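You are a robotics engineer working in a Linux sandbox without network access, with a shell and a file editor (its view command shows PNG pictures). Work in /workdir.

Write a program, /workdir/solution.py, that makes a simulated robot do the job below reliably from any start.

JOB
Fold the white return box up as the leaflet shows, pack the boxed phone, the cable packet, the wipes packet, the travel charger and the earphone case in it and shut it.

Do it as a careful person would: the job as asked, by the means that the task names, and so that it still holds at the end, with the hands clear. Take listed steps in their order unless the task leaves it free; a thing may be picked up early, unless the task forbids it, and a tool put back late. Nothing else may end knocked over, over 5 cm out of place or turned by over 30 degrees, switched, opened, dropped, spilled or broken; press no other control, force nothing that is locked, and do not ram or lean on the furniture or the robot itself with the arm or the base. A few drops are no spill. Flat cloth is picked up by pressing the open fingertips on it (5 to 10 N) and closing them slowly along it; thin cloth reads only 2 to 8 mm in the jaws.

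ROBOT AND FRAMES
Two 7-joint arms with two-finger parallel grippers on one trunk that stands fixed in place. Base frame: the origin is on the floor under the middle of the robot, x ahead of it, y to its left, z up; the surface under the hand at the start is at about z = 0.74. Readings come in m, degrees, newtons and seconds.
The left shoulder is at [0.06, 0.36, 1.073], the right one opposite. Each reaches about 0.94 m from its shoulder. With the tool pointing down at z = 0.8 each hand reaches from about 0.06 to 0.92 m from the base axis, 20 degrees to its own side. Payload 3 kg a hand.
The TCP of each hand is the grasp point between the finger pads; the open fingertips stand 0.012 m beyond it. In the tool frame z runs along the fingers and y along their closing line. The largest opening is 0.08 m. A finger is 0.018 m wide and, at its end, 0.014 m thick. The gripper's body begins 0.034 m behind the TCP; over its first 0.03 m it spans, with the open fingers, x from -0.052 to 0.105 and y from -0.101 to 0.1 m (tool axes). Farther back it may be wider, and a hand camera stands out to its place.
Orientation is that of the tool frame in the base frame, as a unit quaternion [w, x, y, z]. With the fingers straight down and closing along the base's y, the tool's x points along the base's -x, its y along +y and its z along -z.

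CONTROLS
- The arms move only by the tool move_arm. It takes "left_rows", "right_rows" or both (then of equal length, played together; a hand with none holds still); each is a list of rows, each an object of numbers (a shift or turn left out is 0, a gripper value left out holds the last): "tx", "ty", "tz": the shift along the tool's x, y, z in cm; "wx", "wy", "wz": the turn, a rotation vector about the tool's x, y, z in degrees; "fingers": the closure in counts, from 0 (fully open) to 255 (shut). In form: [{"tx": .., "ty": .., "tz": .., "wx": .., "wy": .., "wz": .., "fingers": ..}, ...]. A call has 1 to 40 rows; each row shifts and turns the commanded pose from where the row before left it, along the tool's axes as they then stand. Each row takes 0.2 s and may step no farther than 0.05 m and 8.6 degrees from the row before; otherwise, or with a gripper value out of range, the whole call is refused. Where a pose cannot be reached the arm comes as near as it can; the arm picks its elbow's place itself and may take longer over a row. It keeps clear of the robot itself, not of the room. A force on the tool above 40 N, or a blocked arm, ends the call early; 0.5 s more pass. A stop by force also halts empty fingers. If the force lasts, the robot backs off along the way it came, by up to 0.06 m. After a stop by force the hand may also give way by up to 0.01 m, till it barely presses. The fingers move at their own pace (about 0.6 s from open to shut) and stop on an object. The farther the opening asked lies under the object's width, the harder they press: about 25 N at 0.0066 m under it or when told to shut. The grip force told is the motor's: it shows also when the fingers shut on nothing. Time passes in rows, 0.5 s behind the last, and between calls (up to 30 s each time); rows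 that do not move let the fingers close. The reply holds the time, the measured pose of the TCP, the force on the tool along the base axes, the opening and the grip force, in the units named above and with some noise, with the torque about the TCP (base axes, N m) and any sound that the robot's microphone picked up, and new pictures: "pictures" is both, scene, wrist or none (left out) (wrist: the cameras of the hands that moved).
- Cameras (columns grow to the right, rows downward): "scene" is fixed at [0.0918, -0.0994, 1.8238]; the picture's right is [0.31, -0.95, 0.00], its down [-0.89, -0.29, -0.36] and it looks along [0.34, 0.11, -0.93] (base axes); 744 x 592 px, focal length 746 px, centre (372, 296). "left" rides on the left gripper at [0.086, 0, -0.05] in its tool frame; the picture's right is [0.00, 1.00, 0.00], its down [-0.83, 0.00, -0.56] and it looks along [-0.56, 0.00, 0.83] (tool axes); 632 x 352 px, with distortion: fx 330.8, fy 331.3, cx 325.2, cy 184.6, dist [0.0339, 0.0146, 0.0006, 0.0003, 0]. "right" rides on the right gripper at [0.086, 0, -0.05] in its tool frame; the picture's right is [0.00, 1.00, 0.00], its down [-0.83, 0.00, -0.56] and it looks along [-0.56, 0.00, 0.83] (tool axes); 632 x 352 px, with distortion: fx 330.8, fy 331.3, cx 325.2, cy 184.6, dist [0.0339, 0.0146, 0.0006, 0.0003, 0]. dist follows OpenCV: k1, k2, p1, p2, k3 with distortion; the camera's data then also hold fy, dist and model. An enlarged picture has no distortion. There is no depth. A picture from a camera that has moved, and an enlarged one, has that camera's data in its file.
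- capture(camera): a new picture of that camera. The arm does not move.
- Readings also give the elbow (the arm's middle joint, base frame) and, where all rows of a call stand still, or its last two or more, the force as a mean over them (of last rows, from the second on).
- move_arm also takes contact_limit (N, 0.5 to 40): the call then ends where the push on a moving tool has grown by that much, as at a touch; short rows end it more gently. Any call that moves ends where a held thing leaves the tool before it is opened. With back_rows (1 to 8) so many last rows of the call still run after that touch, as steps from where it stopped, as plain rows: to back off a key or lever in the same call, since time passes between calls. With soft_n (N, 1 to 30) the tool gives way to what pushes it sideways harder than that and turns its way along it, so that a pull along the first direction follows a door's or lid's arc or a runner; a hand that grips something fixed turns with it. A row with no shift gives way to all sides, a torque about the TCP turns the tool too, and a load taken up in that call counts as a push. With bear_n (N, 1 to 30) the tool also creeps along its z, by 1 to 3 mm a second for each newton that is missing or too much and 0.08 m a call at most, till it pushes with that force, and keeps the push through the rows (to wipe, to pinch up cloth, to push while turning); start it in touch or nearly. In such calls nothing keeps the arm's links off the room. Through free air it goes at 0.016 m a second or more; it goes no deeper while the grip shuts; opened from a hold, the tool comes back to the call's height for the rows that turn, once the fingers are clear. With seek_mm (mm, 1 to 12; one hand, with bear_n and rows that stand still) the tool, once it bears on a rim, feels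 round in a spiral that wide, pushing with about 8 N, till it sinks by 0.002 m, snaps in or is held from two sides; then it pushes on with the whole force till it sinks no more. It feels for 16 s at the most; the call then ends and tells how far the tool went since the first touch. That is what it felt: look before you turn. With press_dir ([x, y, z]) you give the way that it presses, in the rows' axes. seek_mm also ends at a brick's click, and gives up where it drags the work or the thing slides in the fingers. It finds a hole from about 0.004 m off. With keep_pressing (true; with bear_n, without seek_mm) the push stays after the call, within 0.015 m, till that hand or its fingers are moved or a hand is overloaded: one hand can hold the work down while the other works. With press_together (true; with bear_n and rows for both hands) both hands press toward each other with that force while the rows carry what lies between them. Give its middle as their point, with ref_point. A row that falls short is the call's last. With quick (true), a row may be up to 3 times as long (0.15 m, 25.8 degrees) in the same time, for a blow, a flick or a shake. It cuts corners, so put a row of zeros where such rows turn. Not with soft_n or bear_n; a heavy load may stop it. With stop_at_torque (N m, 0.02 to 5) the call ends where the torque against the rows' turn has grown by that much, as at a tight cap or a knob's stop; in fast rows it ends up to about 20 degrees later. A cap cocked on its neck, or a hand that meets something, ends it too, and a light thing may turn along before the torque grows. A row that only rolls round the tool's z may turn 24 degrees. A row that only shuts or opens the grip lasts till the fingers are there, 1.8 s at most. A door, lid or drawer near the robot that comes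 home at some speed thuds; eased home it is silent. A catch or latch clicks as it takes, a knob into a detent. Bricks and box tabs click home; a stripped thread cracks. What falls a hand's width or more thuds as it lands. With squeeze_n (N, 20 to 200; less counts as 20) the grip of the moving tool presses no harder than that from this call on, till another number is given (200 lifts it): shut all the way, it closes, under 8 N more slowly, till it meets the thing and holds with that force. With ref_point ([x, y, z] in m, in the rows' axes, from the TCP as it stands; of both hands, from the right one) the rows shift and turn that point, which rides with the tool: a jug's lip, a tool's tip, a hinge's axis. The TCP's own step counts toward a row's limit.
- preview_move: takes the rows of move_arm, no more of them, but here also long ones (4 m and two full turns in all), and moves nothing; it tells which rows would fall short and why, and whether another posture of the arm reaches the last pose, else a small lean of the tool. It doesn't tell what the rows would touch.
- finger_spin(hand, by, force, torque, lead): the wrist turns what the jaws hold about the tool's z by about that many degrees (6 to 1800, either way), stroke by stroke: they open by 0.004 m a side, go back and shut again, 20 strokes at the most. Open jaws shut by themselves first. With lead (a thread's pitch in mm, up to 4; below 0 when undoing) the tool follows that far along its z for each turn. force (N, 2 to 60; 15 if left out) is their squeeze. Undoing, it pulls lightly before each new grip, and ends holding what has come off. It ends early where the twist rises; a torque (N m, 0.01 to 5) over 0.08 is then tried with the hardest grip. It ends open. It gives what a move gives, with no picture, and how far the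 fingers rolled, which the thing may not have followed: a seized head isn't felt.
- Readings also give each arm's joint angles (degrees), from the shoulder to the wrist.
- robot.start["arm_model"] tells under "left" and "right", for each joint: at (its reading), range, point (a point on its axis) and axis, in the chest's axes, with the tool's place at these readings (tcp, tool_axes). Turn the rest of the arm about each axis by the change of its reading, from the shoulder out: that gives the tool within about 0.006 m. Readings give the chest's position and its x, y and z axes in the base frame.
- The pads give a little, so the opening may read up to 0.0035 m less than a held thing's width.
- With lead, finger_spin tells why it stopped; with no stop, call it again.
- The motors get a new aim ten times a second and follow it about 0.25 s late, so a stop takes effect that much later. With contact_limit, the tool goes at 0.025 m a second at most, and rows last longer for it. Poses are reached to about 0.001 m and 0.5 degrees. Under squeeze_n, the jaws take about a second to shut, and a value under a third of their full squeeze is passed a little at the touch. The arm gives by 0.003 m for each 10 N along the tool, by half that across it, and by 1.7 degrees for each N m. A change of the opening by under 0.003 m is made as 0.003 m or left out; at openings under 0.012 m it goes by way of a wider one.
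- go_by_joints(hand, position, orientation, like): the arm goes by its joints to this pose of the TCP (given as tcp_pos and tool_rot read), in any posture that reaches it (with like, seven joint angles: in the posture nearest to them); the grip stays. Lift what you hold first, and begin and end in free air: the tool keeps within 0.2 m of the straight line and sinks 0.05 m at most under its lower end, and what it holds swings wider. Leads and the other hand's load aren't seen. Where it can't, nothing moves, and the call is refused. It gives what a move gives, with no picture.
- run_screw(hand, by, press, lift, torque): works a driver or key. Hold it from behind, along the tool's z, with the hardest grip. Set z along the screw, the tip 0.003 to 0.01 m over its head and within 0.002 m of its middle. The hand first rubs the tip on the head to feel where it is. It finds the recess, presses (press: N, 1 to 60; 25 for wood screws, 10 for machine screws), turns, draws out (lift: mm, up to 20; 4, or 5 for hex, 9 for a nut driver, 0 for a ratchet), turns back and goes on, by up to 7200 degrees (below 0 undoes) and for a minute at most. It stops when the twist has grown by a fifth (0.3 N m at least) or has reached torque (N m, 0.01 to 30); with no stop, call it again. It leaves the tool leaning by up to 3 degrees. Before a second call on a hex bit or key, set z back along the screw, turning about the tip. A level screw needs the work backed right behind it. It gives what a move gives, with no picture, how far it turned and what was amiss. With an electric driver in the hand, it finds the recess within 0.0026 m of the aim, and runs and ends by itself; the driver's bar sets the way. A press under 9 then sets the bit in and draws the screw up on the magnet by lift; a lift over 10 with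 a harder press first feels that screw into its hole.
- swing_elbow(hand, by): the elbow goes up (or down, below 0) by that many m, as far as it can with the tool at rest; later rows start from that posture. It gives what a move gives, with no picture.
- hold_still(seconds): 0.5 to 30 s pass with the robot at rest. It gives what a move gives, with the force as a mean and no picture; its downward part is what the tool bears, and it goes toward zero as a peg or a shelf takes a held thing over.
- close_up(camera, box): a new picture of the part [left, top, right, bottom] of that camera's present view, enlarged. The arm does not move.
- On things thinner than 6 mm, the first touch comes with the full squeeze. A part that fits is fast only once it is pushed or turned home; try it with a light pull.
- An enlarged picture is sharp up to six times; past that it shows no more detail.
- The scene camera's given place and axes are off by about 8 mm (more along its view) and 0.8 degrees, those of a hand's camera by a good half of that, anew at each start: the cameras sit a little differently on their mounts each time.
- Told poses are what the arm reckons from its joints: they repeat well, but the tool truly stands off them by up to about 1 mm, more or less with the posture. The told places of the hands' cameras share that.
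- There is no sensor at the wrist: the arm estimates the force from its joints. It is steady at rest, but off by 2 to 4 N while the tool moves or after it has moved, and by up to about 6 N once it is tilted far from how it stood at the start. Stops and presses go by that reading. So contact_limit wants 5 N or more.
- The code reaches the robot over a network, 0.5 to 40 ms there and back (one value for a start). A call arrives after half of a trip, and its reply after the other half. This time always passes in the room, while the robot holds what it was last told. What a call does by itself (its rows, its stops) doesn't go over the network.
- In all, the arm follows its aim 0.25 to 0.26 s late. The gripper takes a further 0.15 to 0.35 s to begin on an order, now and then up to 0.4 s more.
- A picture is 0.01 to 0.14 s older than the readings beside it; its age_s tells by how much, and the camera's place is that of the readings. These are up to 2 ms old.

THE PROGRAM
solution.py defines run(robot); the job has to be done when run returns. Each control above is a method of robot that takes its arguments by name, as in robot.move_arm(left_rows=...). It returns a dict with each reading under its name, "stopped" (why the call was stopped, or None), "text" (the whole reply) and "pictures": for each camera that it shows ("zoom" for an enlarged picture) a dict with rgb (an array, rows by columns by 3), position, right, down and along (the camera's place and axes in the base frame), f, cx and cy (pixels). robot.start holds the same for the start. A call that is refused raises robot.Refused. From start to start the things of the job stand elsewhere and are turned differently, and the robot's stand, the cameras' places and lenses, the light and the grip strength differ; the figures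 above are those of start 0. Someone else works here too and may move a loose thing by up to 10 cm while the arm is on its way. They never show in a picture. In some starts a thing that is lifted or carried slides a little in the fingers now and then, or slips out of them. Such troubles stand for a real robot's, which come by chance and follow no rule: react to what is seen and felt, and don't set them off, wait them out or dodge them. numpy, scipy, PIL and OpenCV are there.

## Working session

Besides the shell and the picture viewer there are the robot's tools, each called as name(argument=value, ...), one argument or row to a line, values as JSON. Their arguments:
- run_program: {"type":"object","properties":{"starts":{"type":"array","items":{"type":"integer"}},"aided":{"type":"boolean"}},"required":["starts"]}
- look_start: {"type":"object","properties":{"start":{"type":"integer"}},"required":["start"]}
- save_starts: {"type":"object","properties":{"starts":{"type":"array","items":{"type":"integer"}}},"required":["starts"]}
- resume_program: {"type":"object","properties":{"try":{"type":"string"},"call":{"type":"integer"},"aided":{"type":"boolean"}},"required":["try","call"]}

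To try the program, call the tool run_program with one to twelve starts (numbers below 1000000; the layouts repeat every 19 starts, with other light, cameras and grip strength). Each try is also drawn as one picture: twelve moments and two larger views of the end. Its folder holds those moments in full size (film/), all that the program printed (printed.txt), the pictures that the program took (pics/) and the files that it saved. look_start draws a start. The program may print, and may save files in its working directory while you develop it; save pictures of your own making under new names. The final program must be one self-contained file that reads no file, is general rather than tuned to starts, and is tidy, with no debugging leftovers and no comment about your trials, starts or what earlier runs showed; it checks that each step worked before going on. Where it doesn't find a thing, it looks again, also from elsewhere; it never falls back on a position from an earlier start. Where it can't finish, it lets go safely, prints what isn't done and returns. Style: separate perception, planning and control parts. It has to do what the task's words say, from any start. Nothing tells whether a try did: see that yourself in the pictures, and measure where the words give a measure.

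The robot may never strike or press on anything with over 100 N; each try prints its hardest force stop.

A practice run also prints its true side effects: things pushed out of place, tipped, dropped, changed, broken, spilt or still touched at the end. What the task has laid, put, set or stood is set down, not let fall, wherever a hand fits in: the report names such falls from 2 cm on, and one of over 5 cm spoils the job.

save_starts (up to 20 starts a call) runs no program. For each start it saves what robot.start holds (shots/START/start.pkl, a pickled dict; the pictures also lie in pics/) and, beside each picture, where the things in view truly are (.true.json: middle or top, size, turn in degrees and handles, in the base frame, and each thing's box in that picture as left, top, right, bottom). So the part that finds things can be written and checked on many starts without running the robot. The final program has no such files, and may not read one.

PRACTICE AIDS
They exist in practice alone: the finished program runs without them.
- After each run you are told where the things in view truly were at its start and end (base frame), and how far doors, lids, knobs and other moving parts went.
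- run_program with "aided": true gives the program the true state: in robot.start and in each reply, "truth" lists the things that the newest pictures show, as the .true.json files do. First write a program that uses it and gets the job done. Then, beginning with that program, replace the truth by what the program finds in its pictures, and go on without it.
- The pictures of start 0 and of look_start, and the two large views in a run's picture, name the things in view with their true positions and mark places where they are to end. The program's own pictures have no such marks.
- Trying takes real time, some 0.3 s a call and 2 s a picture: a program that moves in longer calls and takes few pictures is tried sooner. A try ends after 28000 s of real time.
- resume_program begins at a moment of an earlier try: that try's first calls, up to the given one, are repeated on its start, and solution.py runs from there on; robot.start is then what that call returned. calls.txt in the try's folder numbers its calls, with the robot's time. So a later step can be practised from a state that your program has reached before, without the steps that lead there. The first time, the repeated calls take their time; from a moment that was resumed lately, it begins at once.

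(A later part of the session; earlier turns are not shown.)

```bash
cd /workdir/dev/src; cat 0_head.py 1_models.py 2_arm.py
```

```text
"""Fold the white return box as its leaflet shows, pack five things in it and shut it.

Lengths are in metres and angles in degrees. The box frame has its origin on the table under the
middle of the box's floor, x across the box, y toward the lid and z up.
"""
import itertools
from collections import namedtuple

import cv2
import numpy as np
from scipy.optimize import least_squares
from scipy.spatial.transform import Rotation

# ======================================================================================
# Geometry
# ======================================================================================

MM = 0.001
X, Y, UP = np.eye(3)
TABLE_Z = 0.74
HANDS = ('left', 'right')
SIDE = {'left': 1, 'right': -1}
OTHER = {'left': 'right', 'right': 'left'}


class Failed(Exception):
    """A step did not work."""


def vec(*values):
    return np.array(values, float)


def unit(v):
    return np.asarray(v, float) / np.linalg.norm(v)


def cos_sin(angle):
    return np.cos(np.radians(angle)), np.sin(np.radians(angle))


def wrap(angle, period=360):
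    return (angle + period / 2) % period - period / 2


def ramp(value, low, high):
    """0 up to `low`, 1 from `high` on, and linear between."""
    return float(np.clip((value - low) / (high - low), 0, 1))


def turn(axis, angle):
    """Matrix of a turn about a unit axis."""
    x, y, z = axis
    k = np.array([[0, -z, y], [z, 0, -x], [-y, x, 0]])
    c, s = cos_sin(angle)
    return np.eye(3) + s * k + (1 - c) * k @ k


def from_rotvec(v):
    return Rotation.from_rotvec(np.radians(v)).as_matrix()


def to_rotvec(matrix):
    return np.degrees(Rotation.from_matrix(matrix).as_rotvec())


def edge_normals(polygon):
    """Outward unit normals of the edges of a convex polygon, each from a corner to the next."""
    along = np.roll(polygon, -1, 0) - polygon
    normals = np.column_stack([along[:, 1], -along[:, 0]]) / np.linalg.norm(along, axis=1)[:, None]
    return normals * np.sign(((polygon - polygon.mean(0)) * normals).sum(1))[:, None]


def outside(points, polygon):
    """About how far points lie outside a convex polygon in the xy plane; below 0 inside."""
    normals = edge_normals(polygon[:, :2])
    return (points[..., :2] @ normals.T - (polygon[:, :2] * normals).sum(1)).max(-1)


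def polygon_gap(a, b):
    """About how far two convex polygons in the xy plane lie apart; below 0 where they overlap."""
    def one_way(p, q):
        normals = edge_normals(p[:, :2])
        return ((q[:, :2] @ normals.T).min(0) - (p[:, :2] * normals).sum(1)).max()
    return max(one_way(a, b), one_way(b, a))


def rectangle(x0, x1, y0, y1):
    return np.array([[x0, y0, 0], [x1, y0, 0], [x1, y1, 0], [x0, y1, 0]], float)


class Frame(namedtuple('Frame', 'x y yaw')):
    """A place and heading on the table."""

    @property
    def origin(self):
        return vec(self.x, self.y, TABLE_Z)

    @property
    def axes(self):
        return turn(UP, self.yaw)

    def to_base(self, points):
        return np.asarray(points) @ self.axes.T + self.origin

    def from_base(self, points):
        return (np.asarray(points) - self.origin) @ self.axes


# ======================================================================================
# Models: the box and the things to pack
# ======================================================================================

BOARD = 3 * MM
Panel = namedtuple('Panel', 'parent hinge out outline')


def blank_panels():
    """The panels of the flat blank. Each folds up about a hinge that lies across its `out`."""
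    def panel(parent, hinge, out, outline):
        return Panel(parent, vec(*hinge, 1.5) * MM, out, np.array(outline, float) * MM)

    def strip(parent, y0, y1, w0, w1):
        return panel(parent, (0, y0), Y * np.sign(y1 - y0), [(-w0, y0), (w0, y0), (w1, y1), (-w1, y1)])

    panels = {'floor': strip(None, -81.5, 81.5, 101.5, 101.5),
              'front': strip('floor', -81.5, -134.5, 103.5, 103.5),
              'top': strip('front', -134.5, -141, 99.5, 99.5),
              'inner': strip('top', -141, -192.5, 99, 96),
              'back': strip('floor', 81.5, 134.5, 102, 102),
              'lid': strip('back', 134.5, 288, 98, 98),
              'flap': strip('lid', 288, 332.5, 92.5, 80.5)}
    side = np.array([(101.5, -79), (154.5, -79), (154.5, 79), (101.5, 79)])
    ear = np.array([(105.5, 78), (153, 78), (153, 118), (143, 138), (105.5, 138)])
    wing = np.array([(97, 141), (106, 142.5), (114, 148), (122, 155.5), (132, 170.5), (142.5, 189),
                     (142.5, 263.5), (97, 281)])
    for k in (1, -1):
        panels['side', k] = panel('floor', (k * 101.5, 0), k * X, side * (k, 1))
        panels['wing', k] = panel('lid', (k * 97, 0), k * X, wing * (k, 1))
        for end in (1, -1):
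            panels['ear', k, end] = panel(('side', k), (0, end * 78), end * Y, ear * (k, end))
    return panels


def rim_samples(panels, spacing=5 * MM):
    """Points along the panels' cut edges and hinges: panel, place, outward way, and the hinge if on one."""
    samples = {}
    for name, panel in panels.items():
        points, normals, hinges = [], [], []
        meeting = [n for n, p in panels.items() if p.parent == name] + ([name] if panel.parent else [])
        corners = panel.outline
        for a, b, normal in zip(corners, np.roll(corners, -1, 0), edge_normals(corners)):
            count = max(1, int(np.linalg.norm(b - a) / spacing))
            on = [n for n in meeting if all(abs((vec(*c, 0) - panels[n].hinge) @ panels[n].out) < 2 * MM
                                            for c in (a, b))]
            for share in (np.arange(count) + 0.5) / count:
                point = a + (b - a) * share
                on_tab = name == 'inner' and normal[1] < -0.9 and 0.039 < abs(point[0]) < 0.073
                points.append((*(point + normal * 3 * MM * on_tab), BOARD / 2))
                normals.append((*normal, 0))
                hinges.append(on[0] if on else None)
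        samples[name] = np.array(points), np.array(normals), hinges
    return samples


PANELS = blank_panels()
RIMS = rim_samples(PANELS)


def family(*names):
    """These panels and all that hang on them."""
    found = set(names)
    for name, panel in PANELS.items():
        if panel.parent in found:
            found.add(name)
    return found


class Box(namedtuple('Box', 'frame folds')):
    """The box's place and its fold angles by panel; 'tip' is how far the tray rears up about its back hinge."""

    def fold(self, name):
        return self.folds.get(name, 0.0)

    def moved(self, frame):
        return Box(frame, self.folds)

    def folded(self, folds):
        return Box(self.frame, {**self.folds, **folds})

    def placements(self):
        """For each panel the turn and shift that take it from the flat blank to the base frame."""
        placed = {}
        for name, panel in PANELS.items():
            if panel.parent is None:
                axes, origin = self.frame.axes, self.frame.origin
                hinge, bend = PANELS['back'].hinge, turn(X, -self.fold('tip'))
            else:
                axes, origin = placed[panel.parent]
                angle = self.fold(name) + (self.fold('tip') if name == 'back' else 0)
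                hinge, bend = panel.hinge, turn(np.cross(panel.out, UP), angle)
            placed[name] = axes @ bend, origin + axes @ (hinge - bend @ hinge)
        return placed

    def points(self, panels=PANELS):
        """Points on these panels and along their rims, in the base frame."""
        placed = self.placements()
        rims = {name: RIMS[name][0] for name in panels}
        return np.concatenate([np.vstack([rim, *np.linspace(rim[::3], rim.mean(0), 4)[1:3]]) @ placed[name][0].T
                               + placed[name][1] for name, rim in rims.items()])


class Thing(namedtuple('Thing', 'size corner edge coloured')):
    """A block with rounded corners and edges, and a test for its warmth, green and light against the table's."""

    def footprint(self, frame, margin=0.0):
        length, width = self.size[:2] / 2 + margin
        return frame.to_base(rectangle(-length, length, -width, width))

    def points(self, frame):
        """Points along the rim of its top, in the base frame."""
        corners = self.footprint(frame) + UP * self.size[2]
        return np.linspace(corners, np.roll(corners, 1, 0), 16).reshape(-1, 3)

    def core(self):
        """Points whose hull, grown by the edge radius, is its shape."""
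        arc = np.column_stack([*cos_sin(np.linspace(0, 90, 5)), np.zeros(5)]) * (self.corner - self.edge)
        octant = arc + self.size / 2 - vec(self.corner, self.corner, self.edge)
        return np.concatenate([octant * k for k in itertools.product((-1, 1), repeat=3)]) + UP * self.size[2] / 2


THINGS = {
    'wipes packet': Thing(vec(55, 40, 18) * MM, 1 * MM, 1 * MM, lambda warm, green, light: (green > 0.28) & (warm < 0)),
    'earphone case': Thing(vec(54, 42, 22) * MM, 13 * MM, 5 * MM,
                           lambda warm, green, light: (green < -0.15) & (warm > -0.65) & (light > -0.8)),
    'travel charger': Thing(vec(46, 34, 22) * MM, 2 * MM, 2 * MM,
                            lambda warm, green, light: (light + 1.5 * warm < -0.85) & (light < -0.25) & (warm > -0.9)
                            & (np.abs(green) < 0.25)),
    'cable packet': Thing(vec(80, 34, 20) * MM, 1 * MM, 1 * MM, lambda warm, green, light: (warm > 0.5) & (green > 0.05)),
    'boxed phone': Thing(vec(132, 58, 17) * MM, 1 * MM, 1 * MM,
                         lambda warm, green, light: (warm < -0.8) & (np.abs(green) < 0.3))}
BOARD_WARMTH = -0.44
LEAFLET_WIDTH, LEAFLET_HEIGHT, LEAFLET_DEPTH = 0.42, 0.27, 0.125


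class Room(namedtuple('Room', 'near right left leaflet')):
    """The bare table's near, right and left bounds (a wall stands on the right) and the leaflet's foot."""

    def inset(self, points):
        """How far points lie within the bare table."""
        return np.min([points[..., 0] - self.near, points[..., 1] - self.right, self.left - points[..., 1]], 0)

    def leaflet_gap(self, points):
        """About how far points lie from the leaflet, which stands like a tent."""
        x, y, z = np.moveaxis(self.leaflet.from_base(points), -1, 0)
        slope = (np.abs(x - LEAFLET_DEPTH) - LEAFLET_DEPTH) * LEAFLET_HEIGHT + z * LEAFLET_DEPTH
        gaps = np.array([slope / np.hypot(LEAFLET_HEIGHT, LEAFLET_DEPTH), np.abs(y) - LEAFLET_WIDTH / 2])
        beside = np.where(gaps.min(0) > 0, np.hypot(*gaps), gaps.max(0))
        return np.maximum(beside, z - LEAFLET_HEIGHT)


# ======================================================================================
# Models: the arm and the hand
# ======================================================================================

OPEN = 0.08
TIP = 12.4 * MM  # how far the fingertips stand beyond the TCP
HALF_FINGER, FINGER_THICKNESS = 9 * MM, 13.5 * MM
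CAMERA_ON_TOOL = vec(0.086, 0, -0.05), np.column_stack([Y, unit((-0.83, 0, -0.56)), unit((-0.56, 0, 0.83))])

# The right arm with all joints at zero, from its shoulder; the left arm is its mirror image.
SHOULDER = vec(0.06, -0.36, 1.073)
JOINT_POINTS = SHOULDER + np.array([(0, 0, 0), (0, 0, 0), (0, 0, 0.316), (0.0825, 0, 0.316), (0, 0, 0.7), (0, 0, 0.7),
                                    (-0.088, 0, 0.807)])
JOINT_AXES = np.array([UP, Y, UP, Y, UP, Y, UP])
# The third and fourth ranges are cut short of where the shoulder and the elbow lose a freedom.
JOINT_RANGES = np.array([(-164, 164), (-99, 99), (-84, 84), (27, 176), (-164, 164), (-33, 179), (-209, 119)])
TCP_AT_ZERO = SHOULDER + vec(-0.088, 0, 0.907)
CAPSULES = [(2, (0, 0, 90), (0, 0, 250), 60), (3, (82, -60, 316), (82, 60, 316), 60),  # link, ends, radius in mm
            (4, (0, 0, 390), (0, 0, 490), 60), (4, (0, 80, 500), (0, 80, 660), 35), (5, (0, -10, 700), (0, 70, 700), 52),
            (5, (0, 0, 700), (-88, 0, 700), 50), (5, (-88, 0, 655), (-88, 0, 775), 46),
            (6, (-88, -72, 835), (-88, 72, 835), 31), (6, (-88, -85, 856), (-88, 85, 856), 18),
            (6, (-120, 0, 843), (0, 0, 843), 20)]
BALL_LINKS = np.repeat([capsule[0] for capsule in CAPSULES], 6)
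BALL_RADII = np.repeat([capsule[3] for capsule in CAPSULES], 6) * MM
BALL_CENTRES = SHOULDER + np.concatenate([np.linspace(a, b, 6) for _, a, b, _ in CAPSULES]) * MM


class Pose(namedtuple('Pose', 'position axes opening', defaults=(None, None, None))):
    """A pose of the TCP with the jaws' opening; what is None stays as it was."""

    def shifted(self, by):
        return self._replace(position=self.position + by)

    def at_height(self, z):
        return self._replace(position=vec(*self.position[:2], z))

    def opened(self, opening):
        return self._replace(opening=opening)

    def to_base(self, frame):
        return Pose(None if self.position is None else frame.to_base(self.position),
                    None if self.axes is None else frame.axes @ self.axes, self.opening)

    def from_base(self, frame):
        return Pose(frame.from_base(self.position), frame.axes.T @ self.axes, self.opening)

    def tip_corners(self):
        half = self.opening / 2 + FINGER_THICKNESS
        return self.position + (rectangle(-HALF_FINGER, HALF_FINGER, -half, half) + UP * TIP) @ self.axes.T

    def gap(self, points):
        """How near the hand and its fingers come to any of these points."""
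        half = self.opening / 2 / MM
        blocks = np.array([(-21, 21, 0, 101, -62, -34), (-31, 31, 0, 101, -100, -62), (-52, -28, 0, 16, -84, -44),
                           (31, 107, 0, 13, -80, -46), (-9, 9, half, half + 16, -12, 12.4),
                           (-10, 10, half, half + 26, -34, -12)]) * MM
        local = (points - self.position) @ self.axes
        local[:, 1] = np.abs(local[:, 1])
        beyond = np.maximum(blocks[:, None, ::2] - local, local - blocks[:, None, 1::2])
        return np.where(beyond.max(-1) > 0, np.linalg.norm(beyond.clip(0), axis=-1), beyond.max(-1)).min()


STILL = Pose()


def tool(camera, lean=None, angle=0):
    """Tool axes with the fingers down, the camera toward `camera` and the hand leaning toward `lean`."""
    axes = np.column_stack([camera, np.cross(-UP, camera), -UP])
    return axes if lean is None else turn(np.cross(UP, lean), angle) @ axes


class Posture:
    """One arm at given joint angles."""

    def __init__(self, hand, joints):
        self.hand, self.joints = hand, np.array(joints, float)
        self.mirror = vec(1, -SIDE[hand], 1)
        turns, shifts = [np.eye(3)], [np.zeros(3)]
        for point, bend in zip(JOINT_POINTS, from_rotvec(JOINT_AXES * self.joints[:, None])):
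            shifts.append(shifts[-1] + turns[-1] @ (point - bend @ point))
            turns.append(turns[-1] @ bend)
        self.turns, self.shifts = np.array(turns[1:]), np.array(shifts[1:])
        self.pivots = np.einsum('nij,nj->ni', self.turns, JOINT_POINTS) + self.shifts

    @classmethod
    def solve(cls, hand, pose):
        """A plain posture that reaches a pose, or None."""
        x, y, _ = pose.position * vec(1, -SIDE[hand], 1) - SHOULDER
        bearing = np.degrees(np.arctan2(y, x))
        roll = bearing - np.degrees(np.arctan2(SIDE[hand] * pose.axes[1, 0], -pose.axes[0, 0]))
        return cls(hand, [bearing, 15, 0, 120, 0, 45, wrap(roll + 45) - 45]).toward(pose)

    @property
    def twist(self):
        """The upper arm's turn about itself, which swings the elbow outward."""
        return self.joints[2]

    @property
    def tcp(self):
        return self.turns[-1] @ TCP_AT_ZERO + self.shifts[-1]

    def jacobian(self):
        spins = np.einsum('nij,nj->ni', self.turns, JOINT_AXES)
        return np.vstack([np.cross(spins, self.tcp - self.pivots).T, 0.3 * spins.T])

    def self_motion(self):
        """The way in which the joints can turn with the tool at rest."""
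        return np.linalg.svd(self.jacobian())[2][-1]

    def toward(self, pose):
        """The posture that the least joint motion leads to at a pose, as in the arm itself; None if it is too far."""
        position, axes = pose.position * self.mirror, pose.axes * np.outer(self.mirror, self.mirror)
        posture = self
        for _ in range(25):
            error = np.append(position - posture.tcp, 0.3 * np.radians(to_rotvec(axes @ posture.turns[-1].T)))
            if np.abs(error).max() < 3e-4:
                return posture
            jacobian = posture.jacobian()
            step = jacobian.T @ np.linalg.solve(jacobian @ jacobian.T + 1e-4 * np.eye(6), error)
            posture = Posture(self.hand, posture.joints + np.degrees(step) * min(1, 0.4 / np.abs(step).max()))
        return None

    def play(self):
        """How far the joints are from their limits."""
        return min((self.joints - JOINT_RANGES[:, 0]).min(), (JOINT_RANGES[:, 1] - self.joints).min())

    def balls(self):
        """The centres of the balls, of BALL_RADII, that cover the arm."""
        return (np.einsum('nij,nj->ni', self.turns[BALL_LINKS], BALL_CENTRES) + self.shifts[BALL_LINKS]) * self.mirror
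```

```bash
cd /workdir/dev/src; cat 3_see.py
```

```text
# ======================================================================================
# Perception
# ======================================================================================

class View:
    """A picture with its camera, put right by what is known of how that camera sits on its mount."""

    def __init__(self, picture, camera, opening=None):
        self.camera = camera
        self.rgb = picture['rgb'].astype(np.float32)
        self.told = np.array(picture['position']), np.column_stack([picture[k] for k in ('right', 'down', 'along')])
        self.focal = vec(picture['f'], picture.get('fy', picture['f']))
        self.centre = vec(picture['cx'], picture['cy']) - 0.5
        self.dist = np.array(picture.get('dist', np.zeros(5)), float)
        self.correct(np.zeros(6))
        self.usable = np.zeros(self.rgb.shape[:2], np.uint8)
        self.usable[2:-2, 2:-2] = 1
        if opening is not None:
            self.hide_fingers(opening)
        log = np.log(cv2.GaussianBlur(self.rgb, (0, 0), 0.7) + 4)
        red, green, blue = np.moveaxis(log, -1, 0)
        self.colour = np.dstack([red - blue, green - (red + blue) / 2, log.mean(-1)])
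        self.tint = self.board = self.brown = None

    def correct(self, mount):
        """Apply a shift (m) and a turn (degrees), both in the camera's own axes."""
        position, axes = self.told
        self.position, self.axes = position + axes @ mount[:3], axes @ from_rotvec(mount[3:])

    def balance(self, table_colour):
        """Sort the pixels into board and brown (the table and the board's cut edges)."""
        self.tint = self.colour - table_colour.astype(np.float32)
        warmth, green = self.tint[..., 0], np.abs(self.tint[..., 1])
        self.board = (np.abs(warmth - BOARD_WARMTH) < 0.21) & (green < 0.12) & (self.tint[..., 2] > -0.45)
        self.brown = (warmth > -0.23) & (warmth < 0.55) & (green < 0.16)

    def hide_fingers(self, opening):
        for k in (1, -1):
            corners = [(x, k * (opening / 2 + y), z) for x in (-0.014, 0.016)
                       for y, z in ((-0.004, 0.016), (0.018, 0.016), (-0.004, -0.015), (0.03, -0.015))]
            in_camera = (np.array(corners) - CAMERA_ON_TOOL[0]) @ CAMERA_ON_TOOL[1]
            self.hide(self.project(in_camera @ self.told[1].T + self.told[0]))

    def hide_arm(self, posture, pose):
        """Mark the pixels that the other arm may cover."""
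        centres = np.concatenate([posture.balls(), pose.tip_corners(), pose.tip_corners() - 0.02 * pose.axes[:, 2]])
        for centre, radius in zip(centres, np.append(BALL_RADII + 0.01, [0.018] * 8)):
            if (centre - self.position) @ self.axes[:, 2] > radius + 0.005:
                self.hide(self.project(centre + radius * BALL))

    def hide(self, pixels):
        cv2.fillConvexPoly(self.usable, cv2.convexHull(np.clip(pixels, -3000, 3000).astype(np.int32)), 0)

    def pinhole(self, points):
        local = (points - self.position) @ self.axes
        return local[..., :2] / np.maximum(local[..., 2:], 0.005) * self.focal + self.centre

    def project(self, points):
        x, y = np.moveaxis(np.clip((self.pinhole(points) - self.centre) / self.focal, -3, 3), -1, 0)
        k1, k2, p1, p2, _ = self.dist
        r2 = x * x + y * y
        gain = 1 + r2 * (k1 + k2 * r2)
        return np.stack([x * gain + 2 * p1 * x * y + p2 * (r2 + 2 * x * x),
                         y * gain + 2 * p2 * x * y + p1 * (r2 + 2 * y * y)], -1) * self.focal + self.centre

    def ground(self, pixels, height=0.0):
        """Where the rays through pixels meet the plane at this height over the table."""
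        flat = (np.asarray(pixels, float).reshape(-1, 1, 2) - self.centre) / self.focal
        flat = cv2.undistortPoints(flat, np.eye(3), self.dist).reshape(-1, 2)
        rays = np.column_stack([flat, np.ones(len(flat))]) @ self.axes.T
        return self.position + rays * ((TABLE_Z + height - self.position[2]) / np.minimum(rays[:, 2], -0.02))[:, None]

    def at(self, image, pixels):
        """An image's nearest values at pixels; those of its border beyond it."""
        rows, columns = image.shape[:2]
        u, v = np.moveaxis(np.rint(pixels).astype(np.int32), -1, 0)
        return image[np.clip(v, 0, rows - 1), np.clip(u, 0, columns - 1)]

    def between(self, image, pixels):
        """An image's values at a two-dimensional array of pixels, interpolated."""
        return cv2.remap(image, pixels.astype(np.float32), None, cv2.INTER_LINEAR, borderMode=cv2.BORDER_REPLICATE)


BALL = np.array([unit(v) for v in itertools.product((-1, 0, 1), repeat=3) if any(v)])


def ground_grid(x0, x1, y0, y1, step):
    return np.stack(np.meshgrid(np.arange(x0, x1, step), np.arange(y0, y1, step), [TABLE_Z], indexing='ij'), -1)[:, :, 0]


def table_colour(views):
    """The table's colour as one camera sees it: the commonest warm colour ahead of the robot."""
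    samples = []
    for view in views:
        pixels = view.project(ground_grid(0.4, 0.95, -0.55, 0.45, 0.006))
        samples.append(view.at(view.colour, pixels)[view.at(view.usable, pixels) > 0])
    samples = np.concatenate(samples)
    samples = samples[(samples[:, 0] > np.percentile(samples[:, 0], 88) - 0.15) & (np.abs(samples[:, 1]) < 0.15)]
    return np.median(samples, 0)


def best_frame(views, on, off, xs, ys, yaws):
    """Of a grid of frames, the one that best puts the points `on` on board and the points `off` on brown."""
    step, low = 0.004, vec(0.1, -0.9)
    grid = ground_grid(low[0], 1.3, low[1], 0.8, step)
    points, signs = np.concatenate([on, off]), np.repeat([1 / len(on), -1 / len(off)], [len(on), len(off)])
    scores = np.zeros((len(yaws), len(xs), len(ys)))
    for view in views:
        pixels = view.project(grid)
        evidence = view.at((view.board * 1.0 - view.brown) * view.usable, pixels).astype(np.float32)
        evidence = cv2.GaussianBlur(evidence, (0, 0), 1)
        foot, height = view.position[:2], view.position[2] - TABLE_Z
        for i, yaw in enumerate(yaws):
            for point, sign in zip(points @ turn(UP, yaw).T, signs):
                cells = [(foot[a] + (values + point[a] - foot[a]) * height / (height - point[2]) - low[a]) / step
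                         for a, values in enumerate((xs, ys))]
                rows, columns = (np.clip(np.rint(c).astype(int), 0, n - 1) for c, n in zip(cells, evidence.shape))
                scores[i] += sign * evidence[rows][:, columns]
    i, j, k = np.unravel_index(scores.argmax(), scores.shape)
    return Frame(xs[j], ys[k], yaws[i])


# ---- the box: its rim is followed in the pictures, where board meets brown ----

Rim = namedtuple('Rim', 'panel flat place outward along on_table')
Trace = namedtuple('Trace', 'view panel flat pixel normal offset')


def panel_depths(placed, origin, targets):
    """For rays from a point through targets: how far beyond its target each meets each panel (inf: not at all)."""
    rays = targets - origin
    lengths = np.linalg.norm(rays, axis=1)
    depths = np.full((len(targets), len(PANELS)), np.inf)
    for i, (name, (axes, shift)) in enumerate(placed.items()):
        start, ways = (origin - shift) @ axes, rays @ axes
        share = (BOARD / 2 - start[2]) / np.where(np.abs(ways[:, 2]) < 1e-9, 1e-9, ways[:, 2])
        hit = (outside(start + ways * share[:, None], PANELS[name].outline) < 0.3 * MM) & (share > 0)
        depths[hit, i] = ((share - 1) * lengths)[hit]
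    return depths


def visible_rim(eye, box, panels=PANELS):
    """The points of the box's rim that should show board on one side and brown on the other, seen from `eye`."""
    placed = box.placements()
    parts = []
    for i, name in enumerate(PANELS):
        axes, shift = placed[name]
        points, normals, hinges = RIMS[name]
        sight = (eye - shift) @ axes - points
        sight /= np.linalg.norm(sight, axis=1)[:, None]
        flat = points + UP * np.sign(sight[:, 2:]) * BOARD / 2
        cut = np.array([h is None for h in hinges])
        bent = np.array([h is not None and abs(box.fold(h)) > 30 for h in hinges])
        keep = (np.abs(sight[:, 2]) > 0.2) & (cut | bent) & (name in panels)
        shows_cut = cut & ((sight * normals).sum(1) > 0.4)
        parts.append([a[keep] for a in (np.full(len(flat), i), flat, flat @ axes.T + shift, normals @ axes.T,
                                        np.cross(UP, normals) @ axes.T, shows_cut)])
    panel, flat, place, outward, along, shows_cut = (np.concatenate(a) for a in zip(*parts))
    rows = np.arange(len(panel))
    inner, outer = (panel_depths(placed, eye, place + outward * d) for d in (-2.5 * MM, 4 * MM))
    inner[rows, panel] = outer[rows, panel] = np.inf
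    on_table = np.isinf(outer).all(1)
    keep = (inner.min(1) > 0) & (on_table | (shows_cut & (outer.min(1) > 3 * MM)))
    return Rim(*(a[keep] for a in (panel, flat, place, outward, along, on_table)))


def trace_rim(view, box, reach, panels=PANELS):
    """Look for the rim within `reach` of where it should be; `offset` is how far out it lies (nan: not found)."""
    rim = visible_rim(view.position, box, panels)
    pixel = view.project(rim.place)
    seen = view.at(view.usable, pixel) > 0
    rim, pixel = Rim(*(a[seen] for a in rim)), pixel[seen]
    if not seen.any():
        return Trace(view, rim.panel, rim.flat, pixel, pixel, np.zeros(0))
    along, outward = (view.project(rim.place + way * MM) - pixel for way in (rim.along, rim.outward))
    normal = along[:, ::-1] * (1, -1) / np.linalg.norm(along, axis=1)[:, None]
    normal *= np.sign((normal * outward).sum(1))[:, None]
    scale = view.focal[0] / ((rim.place - view.position) @ view.axes[:, 2])
    half = int(np.clip(reach * scale.max(), 2, 40)) + 6
    steps = np.arange(-half, half + 1)
    line = pixel[:, None] + normal[:, None] * steps[:, None]
    board, brown, usable = (view.at(image, line) > 0 for image in (view.board, view.brown, view.usable))

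    def shifted(a, by):
        return np.roll(a, -by, 1)

    change = ~shifted(brown, -1) & brown & shifted(board, -3) & shifted(board, -4) & shifted(usable, -4)
    change &= shifted(usable, 2) & (shifted(brown, 1) | ~rim.on_table[:, None])
    change &= (np.abs(steps) <= half - 5) & (np.abs(steps - 0.5) <= reach * scale[:, None] + 1.5)
    at = np.where(change, np.abs(steps - 0.5), 1e9).argmin(1).clip(5, 2 * half - 5)
    colours = view.between(view.rgb, line)[np.arange(len(at))[:, None], at[:, None] + np.arange(-4, 2)]
    contrast = colours[:, 0] - colours[:, -1]
    share = ((colours - colours[:, -1:]) * contrast[:, None]).sum(2) / ((contrast ** 2).sum(1)[:, None] + 1)
    found = np.where(change.any(1), steps[at] - 4.5 + share.clip(0, 1).sum(1), np.nan)
    return Trace(view, rim.panel, rim.flat, pixel + normal * found[:, None], normal, found / scale)


def rim_errors(trace, placed):
    """How far, in pixels, the model's rim lies from the one that was found."""
    found = ~np.isnan(trace.offset)
    axes, shifts = (np.array(a)[trace.panel[found]] for a in zip(*placed.values()))
    pixel = trace.view.project(np.einsum('nij,nj->ni', axes, trace.flat[found]) + shifts)
    return ((pixel - trace.pixel[found]) * trace.normal[found]).sum(1)


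def fit_box(views, box, reaches, folds=(), panels=PANELS, mounts=None):
    """Refine the box's frame and the named folds; with `mounts`, also how the cameras sit (changed in place)."""
    cameras = list(mounts or ())
    spread = np.concatenate([[0.02, 0.02, 5], [6] * len(folds), [0.005, 0.005, 0.005, 0.6, 0.6, 0.6] * len(cameras)])
    start = np.concatenate([box.frame, [box.fold(name) for name in folds], np.zeros(6 * len(cameras))])
    now = np.concatenate([np.zeros(3 + len(folds))] + [mounts[camera] for camera in cameras]) / spread

    def apply(change):
        values = start + change * spread
        for camera, mount in zip(cameras, values[3 + len(folds):].reshape(-1, 6)):
            mounts[camera] = mount
            for view in views:
                if view.camera == camera:
                    view.correct(mount)
        return Box(Frame(*values[:3]), {**box.folds, **dict(zip(folds, values[3:]))})

    for reach in reaches:
        traces = [trace_rim(view, apply(now), reach, panels) for view in views]
        soft = max(0.6, reach / (3 * MM))

        def errors(change):
            placed = apply(change).placements()
            error = np.concatenate([rim_errors(trace, placed) for trace in traces])
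            return np.concatenate([np.sign(error) * soft * np.sqrt(np.log1p((error / soft) ** 2)), change])

        now = least_squares(errors, now, max_nfev=12, xtol=1e-4, ftol=1e-4).x
    return apply(now)


def support(views, box, panels=PANELS, reach=1.5 * MM):
    """How many rim points the pictures bear out, and how many they should show."""
    offsets = np.concatenate([trace_rim(view, box, reach, panels).offset for view in views])
    return int((np.abs(offsets) <= reach).sum()), len(offsets)


def scan_fold(views, box, name, angles, panels):
    """The box with that fold at the angle which the pictures of these panels bear out best."""
    def score(angle):
        found, due = support(views, box.folded({name: angle}), panels, 2.5 * MM)
        return found - 0.3 * (due - found)
    return box.folded({name: max(angles, key=score)})


def search_box(views, box, xs, ys, yaws):
    """The box at the frame, of a grid, that fits the pictures best."""
    rim = visible_rim(np.mean([view.position for view in views], 0), box)
    picked = np.flatnonzero(rim.on_table)[::3]
    on, off = (box.frame.from_base(rim.place[picked] + rim.outward[picked] * d) for d in (-8 * MM, 8 * MM))
    return box.moved(best_frame(views, on, off, xs, ys, yaws))


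def locate_box(views, box, ranges, loose=()):
    """The box near where it was, or None. Folds in `ranges` may be anywhere in theirs, `loose` ones a little off."""
    sure = set(PANELS) - family(*ranges)
    loose = [name for name in loose if name not in ranges]
    for far in (False, True):
        guess = box
        if far:
            x, y, yaw = box.frame
            shifts = np.arange(-0.13, 0.13, 0.005)
            guess = search_box(views, box, x + shifts, y + shifts, yaw + np.arange(-45, 46, 2))
        guess = fit_box(views, guess, (8 * MM, 3 * MM), [name for name in loose if name in sure], sure)
        for name, (low, high) in ranges.items():
            later = [other for other in ranges if other in family(name) - {name}]
            angles = np.arange(low, high + 1, 2 if name in ('front', 'back', 'lid') else 4)
            guess = scan_fold(views, guess, name, angles, family(name) - family(*later))
        guess = fit_box(views, guess, (3 * MM, 2 * MM), [*ranges, *loose])
        found, due = support(views, guess)
        if found > max(25, 0.4 * due):
            return guess
    return None


# ---- the table and the leaflet ----

def find_room(views):
    step = 0.004
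    grid = ground_grid(0.15, 1.1, -0.95, 0.8, step)
    brown = np.any([view.at(view.brown * view.usable, view.project(grid)) for view in views], 0)
    brown = cv2.morphologyEx(brown.astype(np.uint8), cv2.MORPH_OPEN, np.ones((3, 3), np.uint8))
    _, labels, stats, _ = cv2.connectedComponentsWithStats(brown)
    brown = (brown > 0) & (stats[labels, cv2.CC_STAT_AREA] > 0.01 / step ** 2)
    if not brown.any():
        raise Failed('the table is not in sight')
    xs, ys = grid[:, 0, 0], grid[0, :, 1]
    rows, columns = brown[brown.any(1)], brown[:, brown.any(0)]
    near = np.percentile(xs[columns.argmax(0)], 20)
    right = np.percentile(ys[rows.argmax(1)], 30)
    left = np.percentile(ys[::-1][rows[:, ::-1].argmax(1)], 70)
    across = np.linspace(-0.2, 0.2, 21)
    paper = [(0.008, y, 0) for y in across]
    bare = [(-0.008, y, 0) for y in across] + [(0.004, k * y, 0) for k in (1, -1) for y in (0.22, 0.23, 0.24)]
    leaflet = best_frame(views, np.array(paper), np.array(bare), np.arange(near + 0.34, near + 0.65, step),
                         np.arange(-0.45, 0.35, step), np.arange(-16, 16.1, 1))
    return Room(near, right, left, leaflet)


# ---- the things: a rounded block is fitted to each blob of the right colour ----

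Sighting = namedtuple('Sighting', 'frame misfit whole')
WAYS = np.column_stack(cos_sin(np.arange(0, 360, 10)))


def fit_thing(view, thing, outline, height):
    """Fit the thing, lying at this height, to how far a blob's outline reaches in each direction."""
    tips = outline[(outline @ WAYS.T).argmax(0)]
    reach = (tips * WAYS).sum(1) + 0.5
    cut = view.at(cv2.erode(view.usable, np.ones((7, 7), np.uint8)), tips) == 0
    core = thing.core() + UP * height

    def errors(values):
        x, y, yaw, blur = values
        points = Frame(x, y, yaw).to_base(core)
        scale = view.focal[0] / np.maximum((points - view.position) @ view.axes[:, 2], 0.01)
        error = (view.project(points) @ WAYS.T + thing.edge * scale[:, None]).max(0) - blur - reach
        return np.append(np.where(cut, np.minimum(error, 0), error) / scale.mean() / MM, 2 * blur)

    middle = view.ground(outline, height + thing.size[2] / 2).mean(0)
    best = min((least_squares(errors, [*middle[:2], yaw, 0], x_scale=[MM, MM, 2, 1], loss='soft_l1', max_nfev=25)
                for yaw in (0, 45, 90, 135)), key=lambda fit: fit.cost)
    return Sighting(Frame(*best.x[:3]), np.abs(best.fun).sum() / max(1, (~cut).sum()) * MM, 1 - cut.mean())


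def sight_thing(view, name, allowed, height=0.0):
    """The best sighting of the thing at a place that is `allowed`, or None."""
    thing = THINGS[name]
    mask = thing.coloured(*np.moveaxis(view.tint, -1, 0)) * view.usable
    mask = cv2.morphologyEx(mask, cv2.MORPH_CLOSE, np.ones((3, 3), np.uint8))
    mask = cv2.morphologyEx(mask, cv2.MORPH_OPEN, np.ones((3, 3), np.uint8))
    sightings = []
    for contour in cv2.findContours(mask, cv2.RETR_EXTERNAL, cv2.CHAIN_APPROX_NONE)[0]:
        hull = cv2.convexHull(contour)
        if cv2.contourArea(contour) < max(60, 0.55 * cv2.contourArea(hull)):
            continue
        ground = view.ground(hull, height + thing.size[2])
        share = cv2.contourArea(ground[:, :2].astype(np.float32)) / np.prod(thing.size[:2])
        if 0.3 < share < 3 and allowed(ground.mean(0)):
            sightings.append(fit_thing(view, thing, hull[:, 0].astype(float), height))
    sightings = [s for s in sightings if s.misfit < 2.5 * MM and s.whole > 0.3]
    return min(sightings, key=lambda s: s.misfit / s.whole, default=None)


class Eyes:
    """The two hand cameras, with what has been learnt of their mounts and their colours."""

    def __init__(self, arms):
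        self.arms = arms
        self.mounts = {hand: np.zeros(6) for hand in HANDS}
        self.table = {}

    def view(self, hand):
        view = View(self.arms.picture(hand), hand, self.arms.pose(hand).opening)
        view.correct(self.mounts[hand])
        view.hide_arm(self.arms.posture(OTHER[hand]), self.arms.pose(OTHER[hand]))
        if hand in self.table:
            view.balance(self.table[hand])
        return view

    def learn_colours(self, views):
        for hand in HANDS:
            self.table[hand] = table_colour([view for view in views if view.camera == hand])
        for view in views:
            view.balance(self.table[view.camera])

    def find_blank(self, views):
        """The flat blank, wherever it lies on the table, or None. The cameras' mounts are fitted along."""
        box = search_box(views, Box(Frame(0.55, 0, 0), {}), np.arange(0.3, 0.9, 0.008), np.arange(-0.4, 0.35, 0.008),
                         np.arange(0, 360, 3.0))
        box = fit_box(views, box, (12 * MM, 5 * MM, 2 * MM), mounts=self.mounts)
        found, due = support(views, box, reach=3 * MM)
        return box if found > max(100, 0.4 * due) else None

    def calibrate(self, views, box):
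        """Fit the cameras' mounts to views of the flat blank from several sides; None if they do not agree."""
        box = fit_box(views, box, (12 * MM, 5 * MM, 2 * MM, 1.5 * MM), mounts=self.mounts)
        shares = [np.divide(*np.add(support([view], box, reach=3 * MM), 10)) for view in views]
        return box if min(shares) > 0.35 else None
```

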